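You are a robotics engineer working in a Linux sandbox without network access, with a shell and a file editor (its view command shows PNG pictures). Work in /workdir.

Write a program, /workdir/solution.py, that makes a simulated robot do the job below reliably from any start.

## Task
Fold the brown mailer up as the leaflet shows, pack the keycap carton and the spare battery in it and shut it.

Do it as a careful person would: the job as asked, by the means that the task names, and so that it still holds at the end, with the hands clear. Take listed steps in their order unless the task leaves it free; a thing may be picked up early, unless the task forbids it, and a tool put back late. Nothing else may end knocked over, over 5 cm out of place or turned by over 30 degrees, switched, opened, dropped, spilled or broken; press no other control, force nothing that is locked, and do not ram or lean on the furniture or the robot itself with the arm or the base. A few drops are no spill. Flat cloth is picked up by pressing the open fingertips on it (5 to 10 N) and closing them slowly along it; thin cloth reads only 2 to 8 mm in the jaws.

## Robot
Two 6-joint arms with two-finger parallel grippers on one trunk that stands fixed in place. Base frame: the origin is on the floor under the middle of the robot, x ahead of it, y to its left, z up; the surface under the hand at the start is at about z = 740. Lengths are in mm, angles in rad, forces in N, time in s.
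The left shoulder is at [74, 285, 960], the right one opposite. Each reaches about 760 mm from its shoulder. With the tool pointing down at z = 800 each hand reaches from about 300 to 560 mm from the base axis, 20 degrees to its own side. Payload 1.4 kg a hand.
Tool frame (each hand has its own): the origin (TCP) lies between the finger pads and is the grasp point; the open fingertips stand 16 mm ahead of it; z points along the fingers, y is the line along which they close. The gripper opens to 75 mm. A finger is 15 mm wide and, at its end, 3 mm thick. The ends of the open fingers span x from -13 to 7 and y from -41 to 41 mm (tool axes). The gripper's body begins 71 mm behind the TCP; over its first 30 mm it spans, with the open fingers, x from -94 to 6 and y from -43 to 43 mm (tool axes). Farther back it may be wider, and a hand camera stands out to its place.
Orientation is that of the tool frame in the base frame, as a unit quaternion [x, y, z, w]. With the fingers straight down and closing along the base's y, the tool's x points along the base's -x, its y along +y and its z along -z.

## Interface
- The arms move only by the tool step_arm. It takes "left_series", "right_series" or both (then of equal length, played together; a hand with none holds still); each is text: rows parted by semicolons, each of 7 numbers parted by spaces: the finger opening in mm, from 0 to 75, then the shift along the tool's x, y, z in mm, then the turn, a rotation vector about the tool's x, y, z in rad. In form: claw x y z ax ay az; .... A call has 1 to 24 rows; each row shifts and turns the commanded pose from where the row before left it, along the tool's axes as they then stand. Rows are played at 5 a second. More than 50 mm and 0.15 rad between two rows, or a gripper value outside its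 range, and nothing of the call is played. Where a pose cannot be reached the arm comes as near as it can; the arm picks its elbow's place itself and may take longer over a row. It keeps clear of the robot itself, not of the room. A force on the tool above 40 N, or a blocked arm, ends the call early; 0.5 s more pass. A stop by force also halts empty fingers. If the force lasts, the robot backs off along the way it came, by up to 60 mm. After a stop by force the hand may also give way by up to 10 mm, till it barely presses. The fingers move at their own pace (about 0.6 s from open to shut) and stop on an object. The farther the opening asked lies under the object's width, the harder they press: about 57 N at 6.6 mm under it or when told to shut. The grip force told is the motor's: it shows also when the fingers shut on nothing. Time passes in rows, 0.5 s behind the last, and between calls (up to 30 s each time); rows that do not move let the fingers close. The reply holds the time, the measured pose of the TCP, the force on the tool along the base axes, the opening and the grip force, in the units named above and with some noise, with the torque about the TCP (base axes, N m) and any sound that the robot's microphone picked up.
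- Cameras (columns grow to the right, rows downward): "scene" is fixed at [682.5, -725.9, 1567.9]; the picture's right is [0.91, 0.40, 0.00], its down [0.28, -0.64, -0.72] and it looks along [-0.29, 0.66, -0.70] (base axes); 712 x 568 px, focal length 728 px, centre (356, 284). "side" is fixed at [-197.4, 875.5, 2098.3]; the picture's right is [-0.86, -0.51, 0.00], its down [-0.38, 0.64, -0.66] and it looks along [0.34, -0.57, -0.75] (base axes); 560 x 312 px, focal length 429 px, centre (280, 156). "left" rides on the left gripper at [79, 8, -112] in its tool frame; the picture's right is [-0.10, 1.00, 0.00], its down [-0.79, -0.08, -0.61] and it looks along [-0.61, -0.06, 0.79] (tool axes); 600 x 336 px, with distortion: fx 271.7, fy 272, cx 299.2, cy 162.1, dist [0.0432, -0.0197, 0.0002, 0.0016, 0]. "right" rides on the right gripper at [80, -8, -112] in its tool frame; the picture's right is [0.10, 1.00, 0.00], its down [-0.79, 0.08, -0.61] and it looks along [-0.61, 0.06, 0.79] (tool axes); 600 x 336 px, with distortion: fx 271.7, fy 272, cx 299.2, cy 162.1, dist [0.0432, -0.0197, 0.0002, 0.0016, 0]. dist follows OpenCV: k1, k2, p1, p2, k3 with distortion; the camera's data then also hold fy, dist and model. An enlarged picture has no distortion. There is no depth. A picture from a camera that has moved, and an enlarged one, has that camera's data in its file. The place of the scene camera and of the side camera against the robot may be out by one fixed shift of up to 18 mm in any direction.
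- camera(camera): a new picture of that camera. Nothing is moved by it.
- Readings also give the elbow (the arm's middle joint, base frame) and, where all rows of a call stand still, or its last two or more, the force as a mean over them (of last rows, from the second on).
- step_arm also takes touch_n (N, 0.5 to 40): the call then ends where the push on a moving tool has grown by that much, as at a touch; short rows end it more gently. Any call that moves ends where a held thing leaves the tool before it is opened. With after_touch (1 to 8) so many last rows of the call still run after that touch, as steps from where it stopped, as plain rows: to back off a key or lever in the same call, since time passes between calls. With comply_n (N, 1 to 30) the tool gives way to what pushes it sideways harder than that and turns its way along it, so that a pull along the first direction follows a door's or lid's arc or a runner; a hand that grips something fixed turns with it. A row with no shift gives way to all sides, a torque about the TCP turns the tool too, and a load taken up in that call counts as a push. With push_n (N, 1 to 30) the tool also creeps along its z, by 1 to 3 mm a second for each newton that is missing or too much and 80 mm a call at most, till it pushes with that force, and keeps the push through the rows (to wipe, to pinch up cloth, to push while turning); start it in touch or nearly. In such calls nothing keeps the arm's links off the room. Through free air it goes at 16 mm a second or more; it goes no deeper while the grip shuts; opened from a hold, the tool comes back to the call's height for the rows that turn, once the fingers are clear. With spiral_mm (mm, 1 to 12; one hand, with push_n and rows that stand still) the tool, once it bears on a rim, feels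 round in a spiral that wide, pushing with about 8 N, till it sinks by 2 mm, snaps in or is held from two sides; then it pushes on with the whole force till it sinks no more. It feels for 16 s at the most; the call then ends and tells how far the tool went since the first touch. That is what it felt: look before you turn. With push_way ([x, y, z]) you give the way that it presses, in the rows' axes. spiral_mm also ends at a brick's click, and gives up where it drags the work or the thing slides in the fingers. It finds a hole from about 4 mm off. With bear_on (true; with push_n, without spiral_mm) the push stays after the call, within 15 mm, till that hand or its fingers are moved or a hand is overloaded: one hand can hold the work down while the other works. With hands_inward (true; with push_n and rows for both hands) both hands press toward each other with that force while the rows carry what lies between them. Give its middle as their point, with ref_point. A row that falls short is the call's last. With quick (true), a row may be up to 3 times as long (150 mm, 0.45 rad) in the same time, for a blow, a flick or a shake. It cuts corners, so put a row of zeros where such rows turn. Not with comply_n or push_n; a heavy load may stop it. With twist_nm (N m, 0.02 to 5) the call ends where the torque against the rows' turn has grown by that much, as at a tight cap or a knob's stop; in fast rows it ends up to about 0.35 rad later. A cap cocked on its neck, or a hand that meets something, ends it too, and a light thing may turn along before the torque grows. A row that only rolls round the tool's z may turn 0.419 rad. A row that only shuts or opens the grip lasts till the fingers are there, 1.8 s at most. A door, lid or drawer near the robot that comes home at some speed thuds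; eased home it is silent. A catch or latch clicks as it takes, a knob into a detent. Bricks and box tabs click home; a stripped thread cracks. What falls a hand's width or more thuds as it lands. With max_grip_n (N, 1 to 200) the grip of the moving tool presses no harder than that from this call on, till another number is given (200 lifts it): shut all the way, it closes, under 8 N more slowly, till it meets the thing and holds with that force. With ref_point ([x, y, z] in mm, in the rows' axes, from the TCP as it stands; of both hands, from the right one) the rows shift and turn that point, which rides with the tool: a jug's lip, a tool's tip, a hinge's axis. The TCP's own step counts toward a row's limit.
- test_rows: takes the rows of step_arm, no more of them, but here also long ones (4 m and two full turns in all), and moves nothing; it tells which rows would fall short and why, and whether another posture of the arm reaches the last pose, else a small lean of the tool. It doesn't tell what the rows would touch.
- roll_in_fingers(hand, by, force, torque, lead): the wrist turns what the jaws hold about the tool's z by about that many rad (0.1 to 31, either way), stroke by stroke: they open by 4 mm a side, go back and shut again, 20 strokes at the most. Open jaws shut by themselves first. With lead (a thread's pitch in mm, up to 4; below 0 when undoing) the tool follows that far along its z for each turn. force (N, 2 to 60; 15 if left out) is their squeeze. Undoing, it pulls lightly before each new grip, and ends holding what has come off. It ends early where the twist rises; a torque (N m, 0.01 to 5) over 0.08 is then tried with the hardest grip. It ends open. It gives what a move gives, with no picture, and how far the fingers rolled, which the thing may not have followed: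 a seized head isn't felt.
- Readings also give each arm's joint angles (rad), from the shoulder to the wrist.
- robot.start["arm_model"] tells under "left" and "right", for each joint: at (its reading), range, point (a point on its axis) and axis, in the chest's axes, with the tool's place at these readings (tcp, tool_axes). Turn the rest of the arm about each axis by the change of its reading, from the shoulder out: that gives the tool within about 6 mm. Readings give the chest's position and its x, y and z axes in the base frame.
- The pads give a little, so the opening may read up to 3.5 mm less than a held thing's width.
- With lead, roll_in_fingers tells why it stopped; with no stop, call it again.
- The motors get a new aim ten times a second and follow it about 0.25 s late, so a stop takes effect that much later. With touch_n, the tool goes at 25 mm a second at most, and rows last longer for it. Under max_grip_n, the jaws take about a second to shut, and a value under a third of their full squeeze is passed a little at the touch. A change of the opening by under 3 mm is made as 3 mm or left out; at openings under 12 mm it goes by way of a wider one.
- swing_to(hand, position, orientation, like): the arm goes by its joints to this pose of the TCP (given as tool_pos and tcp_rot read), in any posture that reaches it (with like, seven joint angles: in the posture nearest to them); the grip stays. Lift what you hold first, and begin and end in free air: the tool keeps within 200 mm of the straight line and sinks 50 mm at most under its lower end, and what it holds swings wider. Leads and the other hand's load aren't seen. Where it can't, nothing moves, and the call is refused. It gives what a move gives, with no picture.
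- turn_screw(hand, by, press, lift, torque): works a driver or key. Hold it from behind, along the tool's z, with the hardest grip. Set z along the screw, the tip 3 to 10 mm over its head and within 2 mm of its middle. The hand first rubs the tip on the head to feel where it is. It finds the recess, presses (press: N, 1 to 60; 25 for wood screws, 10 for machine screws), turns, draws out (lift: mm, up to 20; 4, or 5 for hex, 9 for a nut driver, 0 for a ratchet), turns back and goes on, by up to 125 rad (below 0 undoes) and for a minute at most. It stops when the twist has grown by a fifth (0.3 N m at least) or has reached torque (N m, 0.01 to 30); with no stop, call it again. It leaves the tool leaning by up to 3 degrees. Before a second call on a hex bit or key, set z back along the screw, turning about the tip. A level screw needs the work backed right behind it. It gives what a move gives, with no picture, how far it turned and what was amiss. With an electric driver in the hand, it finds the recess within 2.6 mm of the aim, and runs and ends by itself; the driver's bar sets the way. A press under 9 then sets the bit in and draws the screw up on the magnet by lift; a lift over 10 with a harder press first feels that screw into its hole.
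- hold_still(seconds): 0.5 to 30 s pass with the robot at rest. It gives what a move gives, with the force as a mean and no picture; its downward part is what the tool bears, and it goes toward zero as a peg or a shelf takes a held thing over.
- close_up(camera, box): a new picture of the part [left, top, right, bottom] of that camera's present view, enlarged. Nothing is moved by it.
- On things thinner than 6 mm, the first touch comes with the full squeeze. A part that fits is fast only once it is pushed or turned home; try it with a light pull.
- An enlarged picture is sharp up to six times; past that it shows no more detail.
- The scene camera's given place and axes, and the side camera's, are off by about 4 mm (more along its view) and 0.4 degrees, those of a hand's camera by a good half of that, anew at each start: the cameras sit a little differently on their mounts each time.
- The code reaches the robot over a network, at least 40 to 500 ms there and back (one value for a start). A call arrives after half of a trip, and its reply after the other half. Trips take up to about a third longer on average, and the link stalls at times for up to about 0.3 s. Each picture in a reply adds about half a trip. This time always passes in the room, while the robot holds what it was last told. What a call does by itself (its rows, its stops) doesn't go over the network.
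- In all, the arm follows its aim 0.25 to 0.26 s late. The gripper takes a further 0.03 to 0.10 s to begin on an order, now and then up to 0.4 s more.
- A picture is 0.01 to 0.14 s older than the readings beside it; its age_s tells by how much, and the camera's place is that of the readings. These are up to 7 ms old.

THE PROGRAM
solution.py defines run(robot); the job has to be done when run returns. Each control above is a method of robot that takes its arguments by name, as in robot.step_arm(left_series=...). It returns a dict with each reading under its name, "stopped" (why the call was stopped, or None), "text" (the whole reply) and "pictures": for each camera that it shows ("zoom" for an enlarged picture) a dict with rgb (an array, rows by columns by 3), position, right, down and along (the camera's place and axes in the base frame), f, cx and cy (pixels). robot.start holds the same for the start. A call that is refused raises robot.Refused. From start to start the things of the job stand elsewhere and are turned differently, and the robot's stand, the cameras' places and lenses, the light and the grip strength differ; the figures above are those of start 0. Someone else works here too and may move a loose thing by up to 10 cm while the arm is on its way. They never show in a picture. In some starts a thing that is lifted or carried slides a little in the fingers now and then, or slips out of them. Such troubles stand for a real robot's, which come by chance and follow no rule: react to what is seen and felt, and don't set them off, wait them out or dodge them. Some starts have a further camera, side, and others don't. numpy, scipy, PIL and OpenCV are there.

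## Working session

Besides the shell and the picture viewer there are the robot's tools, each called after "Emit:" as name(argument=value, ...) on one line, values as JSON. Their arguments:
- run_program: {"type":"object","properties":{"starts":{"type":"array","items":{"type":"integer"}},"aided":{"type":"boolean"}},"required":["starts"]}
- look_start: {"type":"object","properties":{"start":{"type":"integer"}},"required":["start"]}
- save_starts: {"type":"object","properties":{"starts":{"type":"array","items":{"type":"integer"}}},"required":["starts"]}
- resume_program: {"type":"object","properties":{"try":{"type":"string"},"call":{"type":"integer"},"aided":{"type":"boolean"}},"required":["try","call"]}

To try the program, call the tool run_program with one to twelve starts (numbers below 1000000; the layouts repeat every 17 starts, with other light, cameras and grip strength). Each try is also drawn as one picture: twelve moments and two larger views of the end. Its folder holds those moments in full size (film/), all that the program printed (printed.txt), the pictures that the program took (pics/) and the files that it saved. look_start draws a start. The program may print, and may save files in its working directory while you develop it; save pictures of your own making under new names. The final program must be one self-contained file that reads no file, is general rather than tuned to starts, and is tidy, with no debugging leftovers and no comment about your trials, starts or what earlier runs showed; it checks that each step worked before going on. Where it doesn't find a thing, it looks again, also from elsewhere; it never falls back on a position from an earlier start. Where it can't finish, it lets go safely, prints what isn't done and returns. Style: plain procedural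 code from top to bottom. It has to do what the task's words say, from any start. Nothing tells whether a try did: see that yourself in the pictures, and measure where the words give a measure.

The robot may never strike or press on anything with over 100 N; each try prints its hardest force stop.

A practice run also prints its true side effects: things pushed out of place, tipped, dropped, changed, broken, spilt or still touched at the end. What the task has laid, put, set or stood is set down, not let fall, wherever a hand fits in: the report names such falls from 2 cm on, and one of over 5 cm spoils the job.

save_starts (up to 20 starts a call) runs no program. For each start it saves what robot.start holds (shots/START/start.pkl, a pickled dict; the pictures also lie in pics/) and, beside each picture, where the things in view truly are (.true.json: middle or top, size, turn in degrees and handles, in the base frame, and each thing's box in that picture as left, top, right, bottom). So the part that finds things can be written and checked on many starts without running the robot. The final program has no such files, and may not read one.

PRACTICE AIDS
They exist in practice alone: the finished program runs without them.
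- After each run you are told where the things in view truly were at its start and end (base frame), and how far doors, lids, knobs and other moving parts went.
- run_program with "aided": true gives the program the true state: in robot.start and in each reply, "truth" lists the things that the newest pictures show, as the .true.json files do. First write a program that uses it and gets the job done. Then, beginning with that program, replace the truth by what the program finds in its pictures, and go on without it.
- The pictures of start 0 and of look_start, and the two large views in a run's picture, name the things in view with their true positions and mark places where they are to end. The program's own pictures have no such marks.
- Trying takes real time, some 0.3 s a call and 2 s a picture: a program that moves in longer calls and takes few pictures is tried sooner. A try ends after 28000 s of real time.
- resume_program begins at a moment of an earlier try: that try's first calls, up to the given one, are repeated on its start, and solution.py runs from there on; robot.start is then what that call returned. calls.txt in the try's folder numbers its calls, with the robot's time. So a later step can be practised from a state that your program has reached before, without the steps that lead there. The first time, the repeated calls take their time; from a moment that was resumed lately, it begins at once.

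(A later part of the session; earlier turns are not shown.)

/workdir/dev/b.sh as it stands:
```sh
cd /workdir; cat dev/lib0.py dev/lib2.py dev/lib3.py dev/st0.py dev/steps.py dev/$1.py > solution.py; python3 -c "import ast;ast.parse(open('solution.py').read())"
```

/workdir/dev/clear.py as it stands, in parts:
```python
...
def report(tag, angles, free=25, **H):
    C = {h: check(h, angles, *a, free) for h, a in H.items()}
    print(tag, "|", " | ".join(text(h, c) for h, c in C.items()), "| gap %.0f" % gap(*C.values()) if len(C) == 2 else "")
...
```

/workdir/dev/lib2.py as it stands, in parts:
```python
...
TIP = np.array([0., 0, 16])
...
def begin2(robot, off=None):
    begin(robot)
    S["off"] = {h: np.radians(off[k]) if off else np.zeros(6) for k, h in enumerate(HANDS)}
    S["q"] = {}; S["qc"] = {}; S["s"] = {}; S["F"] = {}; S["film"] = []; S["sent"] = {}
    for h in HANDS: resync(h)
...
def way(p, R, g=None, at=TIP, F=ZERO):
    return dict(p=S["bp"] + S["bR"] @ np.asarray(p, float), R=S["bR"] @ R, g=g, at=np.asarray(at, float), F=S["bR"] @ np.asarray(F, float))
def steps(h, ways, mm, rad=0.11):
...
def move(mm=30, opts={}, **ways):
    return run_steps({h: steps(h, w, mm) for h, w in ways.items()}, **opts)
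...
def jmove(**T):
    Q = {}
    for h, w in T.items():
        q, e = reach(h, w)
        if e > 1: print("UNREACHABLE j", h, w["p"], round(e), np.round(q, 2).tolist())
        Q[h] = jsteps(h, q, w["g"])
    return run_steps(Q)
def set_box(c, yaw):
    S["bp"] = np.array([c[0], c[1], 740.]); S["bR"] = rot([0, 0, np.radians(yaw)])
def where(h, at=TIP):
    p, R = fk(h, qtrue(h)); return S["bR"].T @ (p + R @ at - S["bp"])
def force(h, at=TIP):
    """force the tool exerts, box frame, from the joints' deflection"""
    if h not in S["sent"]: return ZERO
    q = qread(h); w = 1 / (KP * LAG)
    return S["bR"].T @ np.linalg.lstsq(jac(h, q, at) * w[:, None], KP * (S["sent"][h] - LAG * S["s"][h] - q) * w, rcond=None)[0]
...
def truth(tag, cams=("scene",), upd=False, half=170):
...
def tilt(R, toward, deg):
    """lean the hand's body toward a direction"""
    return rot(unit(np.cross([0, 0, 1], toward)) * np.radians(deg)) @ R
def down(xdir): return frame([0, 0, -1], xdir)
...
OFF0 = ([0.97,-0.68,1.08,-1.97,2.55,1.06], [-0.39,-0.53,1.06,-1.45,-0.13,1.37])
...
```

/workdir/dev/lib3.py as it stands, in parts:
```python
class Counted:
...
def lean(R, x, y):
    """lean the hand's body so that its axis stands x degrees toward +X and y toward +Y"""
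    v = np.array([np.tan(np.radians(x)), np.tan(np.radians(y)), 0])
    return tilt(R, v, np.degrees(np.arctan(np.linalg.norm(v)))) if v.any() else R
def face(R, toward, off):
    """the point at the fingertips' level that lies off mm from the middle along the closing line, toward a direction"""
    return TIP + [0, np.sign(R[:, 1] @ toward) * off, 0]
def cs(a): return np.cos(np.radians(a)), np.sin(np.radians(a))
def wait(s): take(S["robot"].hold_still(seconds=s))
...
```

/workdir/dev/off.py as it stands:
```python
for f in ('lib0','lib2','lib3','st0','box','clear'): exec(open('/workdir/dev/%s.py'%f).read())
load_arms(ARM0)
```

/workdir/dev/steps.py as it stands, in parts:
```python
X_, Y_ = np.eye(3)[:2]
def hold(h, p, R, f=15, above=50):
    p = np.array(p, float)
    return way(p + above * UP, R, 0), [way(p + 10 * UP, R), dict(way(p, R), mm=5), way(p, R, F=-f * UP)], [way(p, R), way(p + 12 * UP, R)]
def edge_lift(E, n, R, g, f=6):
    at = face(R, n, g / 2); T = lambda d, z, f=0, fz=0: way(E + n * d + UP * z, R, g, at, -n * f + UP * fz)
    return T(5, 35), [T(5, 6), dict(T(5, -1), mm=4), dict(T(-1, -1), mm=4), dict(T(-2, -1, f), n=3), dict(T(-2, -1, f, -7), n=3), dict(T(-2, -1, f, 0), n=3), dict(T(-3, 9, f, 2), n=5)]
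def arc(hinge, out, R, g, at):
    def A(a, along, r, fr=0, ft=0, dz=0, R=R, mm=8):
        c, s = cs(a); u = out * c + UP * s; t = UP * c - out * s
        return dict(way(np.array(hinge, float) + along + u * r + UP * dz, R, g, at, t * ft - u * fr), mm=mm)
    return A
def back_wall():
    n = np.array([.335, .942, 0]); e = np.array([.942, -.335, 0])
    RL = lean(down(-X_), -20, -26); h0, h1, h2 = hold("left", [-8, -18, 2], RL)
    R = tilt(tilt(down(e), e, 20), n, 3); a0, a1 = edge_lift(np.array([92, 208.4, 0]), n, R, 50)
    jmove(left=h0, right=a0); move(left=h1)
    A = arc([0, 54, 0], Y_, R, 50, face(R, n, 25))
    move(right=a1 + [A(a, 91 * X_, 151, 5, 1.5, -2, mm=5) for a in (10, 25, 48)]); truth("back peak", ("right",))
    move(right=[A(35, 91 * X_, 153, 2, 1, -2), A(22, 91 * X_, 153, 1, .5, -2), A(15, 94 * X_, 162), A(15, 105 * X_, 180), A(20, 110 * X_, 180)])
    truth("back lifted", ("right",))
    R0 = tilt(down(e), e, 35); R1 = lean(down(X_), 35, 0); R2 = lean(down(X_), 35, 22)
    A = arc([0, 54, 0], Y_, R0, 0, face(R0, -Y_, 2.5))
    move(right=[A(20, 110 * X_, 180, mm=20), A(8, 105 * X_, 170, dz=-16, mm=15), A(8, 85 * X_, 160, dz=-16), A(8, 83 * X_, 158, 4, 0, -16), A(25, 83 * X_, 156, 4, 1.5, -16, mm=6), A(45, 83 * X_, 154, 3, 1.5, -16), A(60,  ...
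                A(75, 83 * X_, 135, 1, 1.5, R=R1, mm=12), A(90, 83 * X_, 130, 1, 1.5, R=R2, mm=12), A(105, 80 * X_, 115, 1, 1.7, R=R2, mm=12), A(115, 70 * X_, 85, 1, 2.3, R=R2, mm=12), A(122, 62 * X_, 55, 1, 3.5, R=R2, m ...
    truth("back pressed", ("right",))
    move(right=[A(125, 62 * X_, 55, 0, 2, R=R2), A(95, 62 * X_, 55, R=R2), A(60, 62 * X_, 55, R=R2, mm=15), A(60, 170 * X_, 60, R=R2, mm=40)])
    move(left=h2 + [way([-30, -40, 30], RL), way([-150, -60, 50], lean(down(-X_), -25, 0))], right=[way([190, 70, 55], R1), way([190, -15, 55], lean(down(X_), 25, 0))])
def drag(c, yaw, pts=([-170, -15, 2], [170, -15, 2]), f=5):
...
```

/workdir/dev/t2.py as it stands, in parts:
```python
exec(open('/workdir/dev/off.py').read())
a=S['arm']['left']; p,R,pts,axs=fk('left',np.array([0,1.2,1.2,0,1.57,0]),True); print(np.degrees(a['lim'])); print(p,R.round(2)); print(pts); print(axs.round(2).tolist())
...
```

```bash
cd /workdir && python3 - <<'E'
s=open('dev/steps.py').read()
a=s.index('def back_wall'); s=s[:a]+'''def front_lift():
    RL = tilt(down([-.3, -1, 0]), [-1, .3, 0], 35); h0, h1, h2 = hold("left", [10, 25, 2], RL)
    R = lean(down(X_), 0, -4); a0, a1 = edge_lift(np.array([42, -114.7, 0]), -Y_, R, 62, 6.5)
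    jmove(left=h0, right=a0); move(left=h1)
    A = arc([42, -54, 0], -Y_, R, 62, face(R, -Y_, 31))
    for k in range(2):
        move(right=a1); truth("front 9", ("right",))
        move(right=[A(22, 0, 58, 6.5, 3, -1, mm=2)]); truth("front 22", ("right",))
        move(right=[A(35, 0, 58, 6, 3.5, -2, mm=2), A(50, 0, 58, 5, 3.5, -3, mm=3)]); truth("front 50", ("right",))
        move(right=[A(35, 0, 60, 2, 1, -3), A(20, 0, 62, 0, 0, -2), A(15, 0, 70)]); truth("front rest", ("right",))
    move(left=h2, right=[A(40, 0, 90, mm=20)])
'''+s[a:]
s=s.replace('''    move(right=[A(125, 62 * X_, 55, 0, 2, R=R2), A(95, 62 * X_, 55, R=R2), A(60, 62 * X_, 55, R=R2, mm=15), A(60, 170 * X_, 60, R=R2, mm=40)])
''','''    wait(4)
    for w in [A(125, 62 * X_, 55, 0, 2, R=R2), A(95, 62 * X_, 55, R=R2), A(60, 62 * X_, 55, R=R2, mm=15), A(60, 170 * X_, 60, R=R2, mm=40)]:
        move(right=[w]); truth("release", ("right",))
''')
s=s.replace('''R = tilt(tilt(down(e), e, 20), n, 3); a0, a1 = edge_lift(np.array([92, 208.4, 0]), n, R, 50)
    jmove(left=h0, right=a0); move(left=h1)
    A = arc([0, 54, 0], Y_, R, 50, face(R, n, 25))''','''R = tilt(tilt(down(e), e, 5), n, 4); a0, a1 = edge_lift(np.array([92, 208.4, 0]), n, R, 62)
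    move(left=[h0] + h1, right=[way([130, 0, 70], R), a0])
    A = arc([0, 54, 0], Y_, R, 62, face(R, n, 31))''').replace('for a in (10, 25, 48)','for a in (10, 25, 38)').replace('A(35, 91 * X_, 153, 2, 1, -2), ','')
open('dev/steps.py','w').write(s)
E
cat > dev/e15.py <<'E'
def run(robot):
    begin2(Counted(robot), OFF0); set_box([358.5, -97.5], -88.6)
    front_lift(); back_wall(); truth("back rest", upd=True)
E
sh dev/b.sh e15
```

```text
(no output)
```

Emit:
run_program(starts=[0], aided=true)

```text
start 0: the program ran to its end; ended at 77 s after 40 calls; force stops 0; side effects: none; picture: runs/029_start0/film.png
truly, at the start (base frame, mm): brown mailer middle [357.0, -96.0, 741.0], turned -88.0 degrees; keycap carton middle [335.0, -398.0, 748.0], turned -5.0 degrees; brown mailer inside top [361.0, -96.0, 743.0], turned -88.0 degrees; spare battery middle [322.0, 237.0, 749.0], turned -27.0 degrees; brown mailer left front ear middle [271.0, 10.0, 741.0], turned to -0.0 degrees (shut 90.0, open 0.0); brown mailer left outer wall middle [354.0, 23.0, 741.0], turned to -0.0 degrees (shut 90.0, open 0.0); brown mailer left wall top middle [353.0, 56.0, 741.0], turned to 0.0 degrees (shut 90.0, open 0.0); brown mailer left inner wall middle [352.0, 90.0, 741.0], turned to 0.0 degrees (shut 90.0, open 0.0); brown mailer front wall middle [273.0, -99.0, 741.0], turned to 0.0 degrees (shut 90.0, open 0.0); brown mailer left back ear middle [437.0, 15.0, 741.0], turned to 0.0 degrees (shut 90.0, open 0.0); brown mailer back wall middle [442.0, -94.0, 741.0], turned to -0.0 degrees (shut 90.0, open 0.0); brown mailer right front ear middle [277.0, -207.0, 741.0], turned to -0.0 degrees (shut 90.0, open 0.0); brown mailer left lid wing middle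 [522.0, 8.0, 741.0], turned to 0.0 degrees (shut 90.0, open 0.0); brown mailer right outer wall middle [360.0, -215.0, 741.0], turned to -0.0 degrees (shut 90.0, open 0.0); brown mailer lid middle [524.0, -92.0, 741.0], turned to -0.0 degrees (shut 90.0, open 0.0); brown mailer right back ear middle [443.0, -203.0, 741.0], turned to 0.0 degrees (shut 90.0, open 0.0)
truly, at the end (base frame, mm): brown mailer middle [360.0, -98.0, 741.0], turned -87.0 degrees; keycap carton middle [335.0, -398.0, 748.0], turned -5.0 degrees; brown mailer inside top [364.0, -97.0, 743.0], turned -87.0 degrees; spare battery middle [322.0, 237.0, 749.0], turned -27.0 degrees; brown mailer right inner wall middle [370.0, -283.0, 742.0], turned to -0.0 degrees (shut 90.0, open 0.0); brown mailer left front ear middle [271.0, 6.0, 742.0], turned to 0.0 degrees (shut 90.0, open 0.0); brown mailer right wall top middle [368.0, -250.0, 742.0], turned to -0.0 degrees (shut 90.0, open 0.0); brown mailer left wall top middle [352.0, 55.0, 742.0], turned to -0.0 degrees (shut 90.0, open 0.0); brown mailer left inner wall middle [350.0, 88.0, 742.0], turned to -0.0 degrees (shut 90.0, open 0.0); brown mailer left outer wall middle [354.0, 21.0, 742.0], turned to 0.2 degrees (shut 90.0, open 0.0); brown mailer right outer wall middle [367.0, -216.0, 742.0], turned to 0.0 degrees (shut 90.0, open 0.0); brown mailer right front ear middle [283.0, -211.0, 742.0], turned to 0.0 degrees (shut 90.0, open 0.0); brown mailer right back ear middle [449.0, -202.0, 742.0], turned to 0.0 degrees (shut 90.0, open 0.0); brown mailer left back ear middle [437.0, 15.0, 742.0], turned to 0.0 degrees (shut 90.0, open 0.0); brown mailer front wall middle [276.0, -102.0, 742.0], turned to 0.1 degrees (shut 90.0, open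 0.0); brown mailer back wall middle [445.0, -93.0, 742.0], turned to 0.5 degrees (shut 90.0, open 0.0)
truly, parts that move: brown mailer left front ear turns from 90 (shut) to 0 (open) degrees: -0 at the start, -0 to -0 on the way, 0 at the end; brown mailer left outer wall turns from 90 (shut) to 0 (open) degrees: -0 at the start, -0 to 0.2 on the way, 0.2 at the end; brown mailer left wall top turns from 90 (shut) to 0 (open) degrees: 0 at the start, 0 to 0 on the way, -0 at the end; brown mailer left inner wall turns from 90 (shut) to 0 (open) degrees: 0 at the start, 0 to 0 on the way, -0 at the end; brown mailer front wall turns from 90 (shut) to 0 (open) degrees: 0 at the start, 0 to 8.3 on the way, 0.1 at the end; brown mailer left back ear turns from 90 (shut) to 0 (open) degrees: 0 at the start, 0 to 0 on the way, 0 at the end; brown mailer back wall turns from 90 (shut) to 0 (open) degrees: -0 at the start, -0 to 0.6 on the way, 0.5 at the end; brown mailer right front ear turns from 90 (shut) to 0 (open) degrees: -0 at the start, -0 to -0 on the way, 0 at the end
[front 9 t=10 #4] box [-0.5 -0.5  1. ] yaw -88 tilt 0 FW=8 | L [ 7.7 27.3  1.1] [ -0.3  -1.  -13.9] R [ 43.  -78.8  11. ] [-0.5  5.9  2.7]
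[front 22 t=13 #6] box [-0.5  0.5  1. ] yaw -87 tilt 0  | L [ 8.1 28.   1.1] [ -0.3  -1.  -14.1] R [ 23.8 -27.6  39.5] [ 0.1  0.9 -1.2]
[front 50 t=16 #8] box [-0.5  0.5  1. ] yaw -87 tilt 0  | L [ 8.1 28.   1.1] [ -0.3  -1.  -14.1] R [ 28.2 -19.1  53.6] [ 0.1 -0.2  0.1]
[front rest t=18 #10] box [-0.5  0.5  1. ] yaw -87 tilt 0  | L [ 8.1 28.   1.1] [ -0.2  -1.  -14.1] R [ 44.6 -91.6  20.8] [-0.3 -0.1  1. ]
[front 9 t=22 #12] box [-0.5  0.5  1. ] yaw -87 tilt 0 FW=8 | L [ 8.2 28.1  1.1] [ -0.3  -1.  -14.2] R [ 41.8 -77.3  11.8] [-0.2  5.5  2.8]
[front 22 t=25 #14] box [-0.5  1.5  1. ] yaw -87 tilt 0  | L [ 8.3 28.4  1.4] [ -0.4  -1.1 -14.2] R [ 25.8 -28.1  38.3] [-0.2  0.6 -0.5]
[front 50 t=28 #16] box [-0.5  1.5  1. ] yaw -87 tilt 0  | L [ 8.3 28.4  1.4] [ -0.4  -1.1 -14.2] R [ 28.5 -18.9  53.9] [-0.1  0.1 -1.1]
[front rest t=30 #18] box [-0.5  1.5  1. ] yaw -87 tilt 0  | L [ 8.2 28.4  1.4] [ -0.4  -1.1 -14.3] R [ 44.8 -92.4  20. ] [-0.3 -0.3  1.6]
[back peak t=46 #23] box [-0.5  1.5  1. ] yaw -87 tilt 0  | L [ -9.8 -20.5   4.5] [  0.6   0.7 -17.5] R [ 83.9 101.   83.4] [-0.1 -0.   1.6]
UNREACHABLE right [105.  227.9  46.6] 15 [0.25, 1.43, 0.18, 1.54, 1.46, -1.0]
UNREACHABLE right [110.  223.1  61.6] 27 [0.25, 1.31, 0.36, 1.48, 1.46, -1.0]
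[back lifted t=50 #25] box [-0.5  1.5  1. ] yaw -87 tilt 0  | L [ -9.9 -20.4   4.5] [  0.6   0.7 -17.5] R [104.5 187.6  61.5] [-0.3 -1.2  2.1]
[back pressed t=63 #29] box [-0.5  1.5  1. ] yaw -87 tilt 0  | L [-10.  -20.2   4.5] [  0.6   0.7 -17.8] R [ 78.  -38.6  13.7] [0.3 0.5 1.3]
[release t=69 #32] box [-0.5  1.5  1. ] yaw -87 tilt 0  | L [-10.1 -20.1   4.5] [  0.6   0.6 -17.7] R [66.6 12.3 41.7] [-0.5 -0.3 -0.7]
[release t=70 #34] box [-0.5  1.5  1. ] yaw -87 tilt 0  | L [-10.1 -20.1   4.5] [  0.6   0.6 -17.7] R [63.6 52.1 53.6] [-0.5  0.  -0.4]
[release t=72 #36] box [-0.5  1.5  1. ] yaw -87 tilt 0  | L [-10.1 -20.1   4.5] [  0.6   0.6 -17.7] R [64.1 84.6 47.4] [-0.5 -0.3 -0.8]
[release t=73 #38] box [-0.5  1.5  1. ] yaw -87 tilt 0  | L [-10.  -20.1   4.5] [  0.6   0.7 -18. ] R [171.3  86.1  52.1] [-0.3 -0.4 -0. ]
[back rest t=76 #40] box [0.5 1.5 1. ] yaw -87 tilt 0  | L [-154.5  -60.9   47.8] [-0.6 -0.3  1.6] R [188.8 -20.2  54.6] [-0.2  0.1 -0.8]
```

```bash
cd /workdir && cat > dev/e17.py <<'E'
def run(robot):
    begin2(Counted(robot), OFF0); set_box([358.5, -97.5], -88.6)
    RL = tilt(down([-.3, -1, 0]), [-.8, .6, 0], 32); PL = np.array([15, 15, 2.]); h0, h1, h2 = hold("left", PL, RL)
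    K = lambda f: way(PL, RL, F=[0, -f, -16])
    def trial(l0, l1, lx, g, f0=10, press=7):
        R = lean(down(X_), lx, l0); R1 = lean(down(X_), lx, l1); at = face(R, -Y_, g / 2) if g else face(R, Y_, 2.5)
        T = lambda d, z, f=0, fz=0, R=R: way([42, -114.7 - d, z], R, g, at, [0, f, fz])
        move(right=[T(9, 25), T(9, 6), dict(T(9, -1), mm=4), dict(T(-1, -1), mm=4)])
        move(left=[dict(K(f0 - 5), n=3)], right=[dict(T(-2, -1, f0), n=3), dict(T(-2, -1, f0, -press), n=3), dict(T(-2, -1, f0, 0), n=3), dict(T(-3, 8, f0, 2.5, R1), n=4)])
        out = []
        for f in range(f0, 1, -1):
            if f < f0: move(left=[K(max(0, f - 5))], right=[T(-3, 8, f, 2.5, R1)])
            p = where("right", at); F = force("right", at); out.append("%d:%.1f/%.1f(%.1f,%.1f)" % (f, p[1] + 114.7, p[2], F[1], F[2]))
            if F[1] < f / 2: break
        print(l0, l1, lx, g, press, " ".join(out))
        move(left=[K(0)], right=[T(0, 12, 0, 0, R1), T(9, 25)])
    R = lean(down(X_), 0, -4)
    jmove(left=h0, right=way([42, -124, 30], R, 62, face(R, -Y_, 31))); move(left=h1)
    for a in ((-4, -4, 0, 58), (-4, 3, 0, 58), (-12, -12, 0, 58), (-4, -4, 20, 58), (-3, -3, 0, 75), (-4, -4, -15, 58), (-4, -4, 0, 58, 10, 0), (0, 0, 0, 0), (6, 12, 0, 0)): trial(*a)
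    truth("end", ("right",))
E
sh dev/b.sh e17
```

```text
(no output)
```

Emit:
run_program(starts=[0], aided=true)

```text
start 0: the program ran to its end; ended at 75 s after 43 calls; force stops 1, the hardest at 40 N; side effects: spares box is still touched; picture: runs/030_start0/film.png
truly, at the start (base frame, mm): brown mailer middle [357.0, -96.0, 741.0], turned -88.0 degrees; keycap carton middle [335.0, -398.0, 748.0], turned -5.0 degrees; brown mailer inside top [361.0, -96.0, 743.0], turned -88.0 degrees; spare battery middle [322.0, 237.0, 749.0], turned -27.0 degrees; brown mailer left front ear middle [271.0, 10.0, 741.0], turned to -0.0 degrees (shut 90.0, open 0.0); brown mailer left outer wall middle [354.0, 23.0, 741.0], turned to -0.0 degrees (shut 90.0, open 0.0); brown mailer left wall top middle [353.0, 56.0, 741.0], turned to 0.0 degrees (shut 90.0, open 0.0); brown mailer left inner wall middle [352.0, 90.0, 741.0], turned to 0.0 degrees (shut 90.0, open 0.0); brown mailer front wall middle [273.0, -99.0, 741.0], turned to 0.0 degrees (shut 90.0, open 0.0); brown mailer left back ear middle [437.0, 15.0, 741.0], turned to 0.0 degrees (shut 90.0, open 0.0); brown mailer back wall middle [442.0, -94.0, 741.0], turned to -0.0 degrees (shut 90.0, open 0.0); brown mailer right front ear middle [277.0, -207.0, 741.0], turned to -0.0 degrees (shut 90.0, open 0.0); brown mailer left lid wing middle [522.0, 8.0, 741.0], turned to 0.0 degrees (shut 90.0, open 0.0); brown mailer right outer wall middle [360.0, -215.0, 741.0], turned to -0.0 degrees (shut 90.0, open 0.0); brown mailer lid middle [524.0, -92.0, 741.0], turned to -0.0 degrees (shut 90.0, open 0.0); brown mailer right back ear middle [443.0, -203.0, 741.0], turned to 0.0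 degrees (shut 90.0, open 0.0)
truly, at the end (base frame, mm): brown mailer middle [393.0, -97.0, 741.0], turned -84.0 degrees; keycap carton middle [335.0, -398.0, 748.0], turned -5.0 degrees; brown mailer inside top [397.0, -97.0, 743.0], turned -84.0 degrees; spare battery middle [322.0, 237.0, 749.0], turned -27.0 degrees; brown mailer front wall middle [309.0, -106.0, 742.0], turned to 0.8 degrees (shut 90.0, open 0.0); brown mailer left front ear middle [299.0, 3.0, 742.0], turned to 0.3 degrees (shut 90.0, open 0.0); brown mailer right front ear middle [322.0, -214.0, 742.0], turned to 0.4 degrees (shut 90.0, open 0.0); brown mailer back wall middle [477.0, -88.0, 742.0], turned to 0.0 degrees (shut 90.0, open 0.0); brown mailer left outer wall middle [381.0, 21.0, 742.0], turned to 0.1 degrees (shut 90.0, open 0.0); brown mailer right outer wall middle [405.0, -215.0, 742.0], turned to 0.3 degrees (shut 90.0, open 0.0); brown mailer left wall top middle [377.0, 55.0, 742.0], turned to 0.0 degrees (shut 90.0, open 0.0); brown mailer right wall top middle [409.0, -249.0, 742.0], turned to -0.0 degrees (shut 90.0, open 0.0); brown mailer left back ear middle [464.0, 20.0, 742.0], turned to 0.3 degrees (shut 90.0, open 0.0); brown mailer right back ear middle [487.0, -196.0, 742.0], turned to 0.3 degrees (shut 90.0, open 0.0); brown mailer left inner wall middle [374.0, 88.0, 742.0], turned to -0.0 degrees (shut 90.0, open 0.0); brown mailer right inner wall middle [412.0, -282.0, 742.0], turned to -0.0 degrees (shut 90.0, open 0.0)
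truly, parts that move: brown mailer left front ear turns from 90 (shut) to 0 (open) degrees: -0 at the start, -0 to 0.3 on the way, 0.3 at the end; brown mailer left outer wall turns from 90 (shut) to 0 (open) degrees: -0 at the start, -0 to 0.1 on the way, 0.1 at the end; brown mailer left wall top turns from 90 (shut) to 0 (open) degrees: 0 at the start, 0 to 0 on the way, 0 at the end; brown mailer left inner wall turns from 90 (shut) to 0 (open) degrees: 0 at the start, 0 to 0 on the way, -0 at the end; brown mailer front wall turns from 90 (shut) to 0 (open) degrees: 0 at the start, 0 to 8.5 on the way, 0.8 at the end; brown mailer left back ear turns from 90 (shut) to 0 (open) degrees: 0 at the start, 0 to 0.3 on the way, 0.3 at the end; brown mailer back wall turns from 90 (shut) to 0 (open) degrees: -0 at the start, -0 to 0.1 on the way, 0 at the end; brown mailer right front ear turns from 90 (shut) to 0 (open) degrees: -0 at the start, -0 to 0.4 on the way, 0.4 at the end
-4 -4 0 58 7 10:5.0/9.3(9.5,1.5) 9:4.5/9.0(8.6,1.7) 8:4.1/8.7(7.6,2.0) 7:3.6/8.8(6.7,1.8) 6:3.6/7.9(5.5,3.1) 5:3.2/7.9(4.5,3.1) 4:2.8/7.9(3.6,2.9) 3:6.9/7.7(1.8,3.1) 2:7.9/7.9(0.6,2.5)
-4 3 0 58 7 10:5.2/2.4(6.2,10.1) 9:4.6/1.3(5.3,11.3) 8:4.1/1.1(4.4,11.3) 7:3.9/1.0(3.4,11.5)
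STOP stopped in row 5 (right hand): the force on the tool passed its limit at 40 N (the readings are from after the stop); the commanded pose is now the measured one []
-12 -12 0 58 7 10:63.6/27.3(0.3,1.9)
-4 -4 20 58 7 10:86.8/33.4(0.5,0.2)
-3 -3 0 75 7 10:43.6/13.3(3.5,2.7)
STOP None ['right hand out of reach, approached as far as the arm can: row 7 (row 7: the arm would meet the other arm; short by 8.0 mm and 0.0 rad)']
STOP stopped in row 2 (left hand): the arm was blocked (hand on something outside); the commanded pose is now the measured one ['left hand out of reach, approached as far as the arm can: row 1 (row 1: the arm would meet the other arm; short by 20.0 mm and 0.07 rad)', 'right hand out of reach, approached as far as the arm can: row 1 (row 1: the arm would meet the other arm; short by 20.0 mm and 0.07 rad)']
STOP stopped in row 4 (left hand): the arm was blocked (hand on something outside); the commanded pose is now the measured one ['right hand out of reach, approached as far as the arm can: row 3 (row 3: the arm would meet the other arm; short by 18.0 mm and 0.052 rad)']
-4 -4 -15 58 7 10:-9.9/3.0(11.1,5.9) 9:32.1/10.5(4.2,2.8)
STOP None ['left hand out of reach, approached as far as the arm can: row 4 (row 4: the arm would meet the other arm; short by 7.0 mm and 0.017 rad)']
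STOP None ['right hand out of reach, approached as far as the arm can: row 1 (row 1: the arm would meet the other arm; short by 2.0 mm and 0.105 rad)']
STOP stopped in row 1 (left hand): the arm was blocked (hand on something outside); the commanded pose is now the measured one ['left hand out of reach, approached as far as the arm can: row 1 (row 1: the arm would meet the other arm; short by 10.0 mm and 0.017 rad)', 'right hand out of reach, approached as far as the arm can: row 1 (row 1: the arm would meet the other arm; short by 7.0 mm and 0.035 rad)']
-4 -4 0 58 0 10:-13.7/22.7(12.5,-41.9) 9:65.6/22.4(0.1,0.0)
0 0 0 0 7 10:73.5/28.9(0.1,0.4)
6 12 0 0 7 10:71.7/14.6(-0.9,1.4)
[end t=74 #43] box [ 0.3 34.5  1. ] yaw -84 tilt 0  | L [ 8.9 -4.5  3.4] [ -0.8   1.3 -15.2] R [  40.4 -126.2   19.9] [ 0.2 -1.4  5.1]
```

```bash
cd /workdir && cat > dev/e17.py <<'E'
def run(robot):
    begin2(Counted(robot), OFF0); set_box([358.5, -97.5], -88.6)
    RL = tilt(down([-.3, -1, 0]), [-.7, .7, 0], 35); PL = np.array([10, 25, 2.]); h0, h1, h2 = hold("left", PL, RL)
    K = lambda f: way(PL, RL, F=[0, -f, -16])
    def trial(l0, g, f, top=17):
        R = lean(down(X_), 0, l0); at = face(R, -Y_, g / 2)
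        a0, a1 = edge_lift(np.array([42, -114.7, 0]), -Y_, R, g, f); A = arc([42, -54, 0], -Y_, R, g, at)
        move(right=[a0] + a1[:3]); move(left=[dict(K(f - 4), n=3)], right=a1[3:]); out = []
        for a in range(11, top + 1, 3):
            move(right=[A(a, 0, 58, f, 3.5, -1, mm=2)]); p = where("right", at); F = force("right", at)
            out.append("%d:r%.1f z%.1f(%.1f,%.1f,%.1f)" % (a, np.hypot(p[1] + 54, p[2]), p[2], *F))
            if F[1] < f / 2: break
        print(l0, g, f, " ".join(out))
        move(left=[K(0)], right=[A(12, 0, 62), A(12, 0, 72), a0]); truth("rest", ("right",))
    R = lean(down(X_), 0, -4)
    jmove(left=h0, right=way([42, -124, 30], R, 62, face(R, -Y_, 31))); move(left=h1)
    trial(-4, 62, 6.5, 41); trial(-4, 62, 10, 41)
E
sh dev/b.sh e17
cat > dev/t1.py <<'E'
exec(open('/workdir/dev/off.py').read())
set_box([358.5, -97.5], -88.6)
RL = tilt(down([-.3, -1, 0]), [-.7, .7, 0], 35);R = lean(down([1,0,0]), 0, -4)
for a in (0,40):
    c,s=cs(a); report('a',{'front':a},left=([10,25,3],RL,0,TIP),right=([42,-54-58*c,58*s],R,62,face(R,[0,-1,0],31)))
E
python3 dev/t1.py
```

```text
a | l e26 lim0.31 q3=0.53 z28 x320  | r e0 lim0.76 q3=2.30 z81 x215  | gap 24
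a | l e26 lim0.31 q3=0.53 z28 x320  | r e0 lim0.84 q3=2.22 z118 x229  | gap 32
```

```bash
cd /workdir; ls; ls dev; wc -l dev/*.py; cat dev/b.sh dev/p.sh; cat dev/lib0.py
```

```text
dev
pics
runs
shots
solution.py
start0
tools
a1.py
a2.py
a3.py
a4.py
a5.py
a6.py
b.sh
box.py
cal0.pkl
ck_back.pkl
ck_back1.pkl
ck_back2.pkl
ck_back3.pkl
ck_front.pkl
clear.py
e1.py
e10.py
e11.py
e12.py
e13.py
e14.py
e15.py
e16.py
e17.py
e2.py
e3.py
e4.py
e5.py
e6.py
e7.py
e8.py
e9.py
lib0.py
lib1.py
lib2.py
lib3.py
off.py
p.sh
show.py
st0.py
steps.py
t1.py
t2.py
var
vis0.py
    9 dev/a1.py
   20 dev/a2.py
   37 dev/a3.py
   47 dev/a4.py
   22 dev/a5.py
   29 dev/a6.py
   27 dev/box.py
   68 dev/clear.py
   28 dev/e1.py
   17 dev/e10.py
   19 dev/e11.py
   16 dev/e12.py
   28 dev/e13.py
   11 dev/e14.py
    3 dev/e15.py
   14 dev/e16.py
   17 dev/e17.py
   58 dev/e2.py
   22 dev/e3.py
   20 dev/e4.py
   27 dev/e5.py
   32 dev/e6.py
   29 dev/e7.py
   40 dev/e8.py
   29 dev/e9.py
   98 dev/lib0.py
   92 dev/lib1.py
  106 dev/lib2.py
   25 dev/lib3.py
    2 dev/off.py
   12 dev/show.py
    2 dev/st0.py
   71 dev/steps.py
    5 dev/t1.py
   12 dev/t2.py
   21 dev/vis0.py
 1115 total
cd /workdir; cat dev/lib0.py dev/lib2.py dev/lib3.py dev/st0.py dev/steps.py dev/$1.py > solution.py; python3 -c "import ast;ast.parse(open('solution.py').read())"
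cd /workdir; date; d=$(ls -d runs/* | tail -1); n=$(wc -c < $d/printed.txt); if [ $n -gt 2900 ]; then head -c $((n-2700)) $d/printed.txt | cut -c1-230; fi; echo; python3 dev/show.py - $1
import numpy as np, pickle, time
from scipy.spatial.transform import Rotation as Rot
np.set_printoptions(precision=1, suppress=True, linewidth=200)
J = [0, 1, 3, 4, 5, 6]
HANDS = ("left", "right")
S = {"cmd": {}, "grip": {}, "log": []}
def unit(v):
    v = np.asarray(v, float); return v / np.linalg.norm(v)
def rot(v):
    v = np.asarray(v, float); a = np.linalg.norm(v)
    if a < 1e-12: return np.eye(3)
    x, y, z = v / a
    K = np.array([[0, -z, y], [z, 0, -x], [-y, x, 0]])
    return np.eye(3) + np.sin(a) * K + (1 - np.cos(a)) * K @ K
def rotvec(R): return Rot.from_matrix(R).as_rotvec()
def frame(z, x=None, y=None):
    z = unit(z)
    if x is not None:
        x = unit(np.asarray(x, float) - z * np.dot(x, z)); y = np.cross(z, x)
    else:
        y = unit(np.asarray(y, float) - z * np.dot(y, z)); x = np.cross(y, z)
    return np.column_stack([x, y, z])
def load_arms(start):
    S["arm"] = {}
    for h in HANDS:
        m = start["arm_model"][h]; c = np.array(start["chest position"])
        A = np.array(m["tool_axes"]).T
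        u, _, v = np.linalg.svd(A)
        S["arm"][h] = dict(at=np.array(m["at"])[J], lim=np.array(m["range"])[J], pt=np.array(m["point"])[J] + c,
                           ax=np.array([unit(m["axis"][j]) for j in J]), p=np.array(m["tcp"]) + c, R=u @ v)
def fk(h, q, full=False):
    a = S["arm"][h]; R = np.eye(3); t = np.zeros(3); pts = []; axs = []
    for i in range(6):
        pts.append(R @ a["pt"][i] + t); axs.append(R @ a["ax"][i])
        Q = rot(a["ax"][i] * (q[i] - a["at"][i]))
        t = t + R @ (a["pt"][i] - Q @ a["pt"][i]); R = R @ Q
    p = R @ a["p"] + t
    if full: return p, R @ a["R"], np.array(pts), np.array(axs)
    return p, R @ a["R"]
def ik(h, p, R, q0, n=40):
    q = np.array(q0, float); lim = S["arm"][h]["lim"]
    for _ in range(n):
        pp, RR, pts, axs = fk(h, q, True)
        e = np.r_[p - pp, 200 * rotvec(R @ RR.T)]
        if np.linalg.norm(e) < 0.02: break
        Jm = np.vstack([np.cross(axs, pp - pts).T, 200 * axs.T])
        d = np.linalg.solve(Jm.T @ Jm + 20 * np.eye(6), Jm.T @ e)
        q = np.clip(q + d * min(1, 0.5 / max(np.abs(d).max(), 1e-9)), lim[:, 0], lim[:, 1])
    return q, np.linalg.norm(e)
def take(r):
    S["r"] = {**S.get("r", {}), **r}; return r
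def pose(h):
    r = S["r"]; return np.array(r[h + "_tool_pos"]), Rot.from_quat(r[h + "_tcp_rot"]).as_matrix()
def joints(h): return np.array(S["r"][h + "_joint angles"])[J]
def begin(robot):
    S["robot"] = robot; take(robot.start)
    if "arm_model" in robot.start: load_arms(robot.start)
    for h in HANDS: S["cmd"][h] = pose(h); S["grip"][h] = 75.0
def line(a, b, mm=40, rad=0.12, n=None):
    v = rotvec(b[1] @ a[1].T)
    n = n or int(max(1, np.ceil(np.linalg.norm(b[0] - a[0]) / mm), np.ceil(np.linalg.norm(v) / rad)))
    return [(a[0] + (b[0] - a[0]) * k / n, rot(v * k / n) @ a[1]) for k in range(1, n + 1)]
def play(paths, **kw):
    n = max(len(p) for p in paths.values())
    for s in range(0, n, 24):
        args = {}
        for h, path in paths.items():
            rows = []
            for k in range(s, min(n, s + 24)):
                w = path[min(k, len(path) - 1)]; p0, R0 = S["cmd"][h]
                if len(w) > 2: S["grip"][h] = w[2]
                d = R0.T @ (w[0] - p0); v = rotvec(R0.T @ w[1])
                rows.append("%.1f %.3f %.3f %.3f %.5f %.5f %.5f" % (S["grip"][h], *d, *v))
                S["cmd"][h] = (w[0], w[1])
            args[h + "_series"] = ";".join(rows)
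        r = take(S["robot"].step_arm(**args, **kw))
        if r["stopped"] or "out of reach" in r["text"]:
            print("STOP", r["stopped"], [l for l in r["text"].split("\n") if "out of reach" in l])
            for h in paths: S["cmd"][h] = pose(h)
            return False
    return True
def go(h, p, R, g=None, mm=40, rad=0.12, **kw):
    if g is not None: S["grip"][h] = g
    return play({h: line(S["cmd"][h], (np.array(p, float), R), mm, rad)}, **kw)
def project(pic, P):
    d = np.asarray(P, float) - pic["position"]; z = d @ pic["along"]
    x = d @ pic["right"] / z; y = d @ pic["down"] / z
    if "dist" in pic:
        k1, k2, p1, p2, k3 = pic["dist"]; r2 = x * x + y * y; s = 1 + r2 * (k1 + r2 * (k2 + r2 * k3))
        x, y = x * s + 2 * p1 * x * y + p2 * (r2 + 2 * x * x), y * s + p1 * (r2 + 2 * y * y) + 2 * p2 * x * y
    return np.stack([pic["cx"] + pic["f"] * x, pic["cy"] + pic.get("fy", pic["f"]) * y], -1)
def zoom_at(cam, P, half):
    pic = S["robot"].start["pictures"][cam]; u, v = project(pic, P)
    H, W = pic["rgb"].shape[:2]; s = half * pic["f"] / np.dot(np.asarray(P) - pic["position"], pic["along"])
    w, hh = s * W / H, s
    u = np.clip(u, w, W - w); v = np.clip(v, hh, H - hh)
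    r = S["robot"].close_up(camera=cam, box=[float(u - w), float(v - hh), float(u + w), float(v + hh)])
    return r["pictures"]["zoom"]
```

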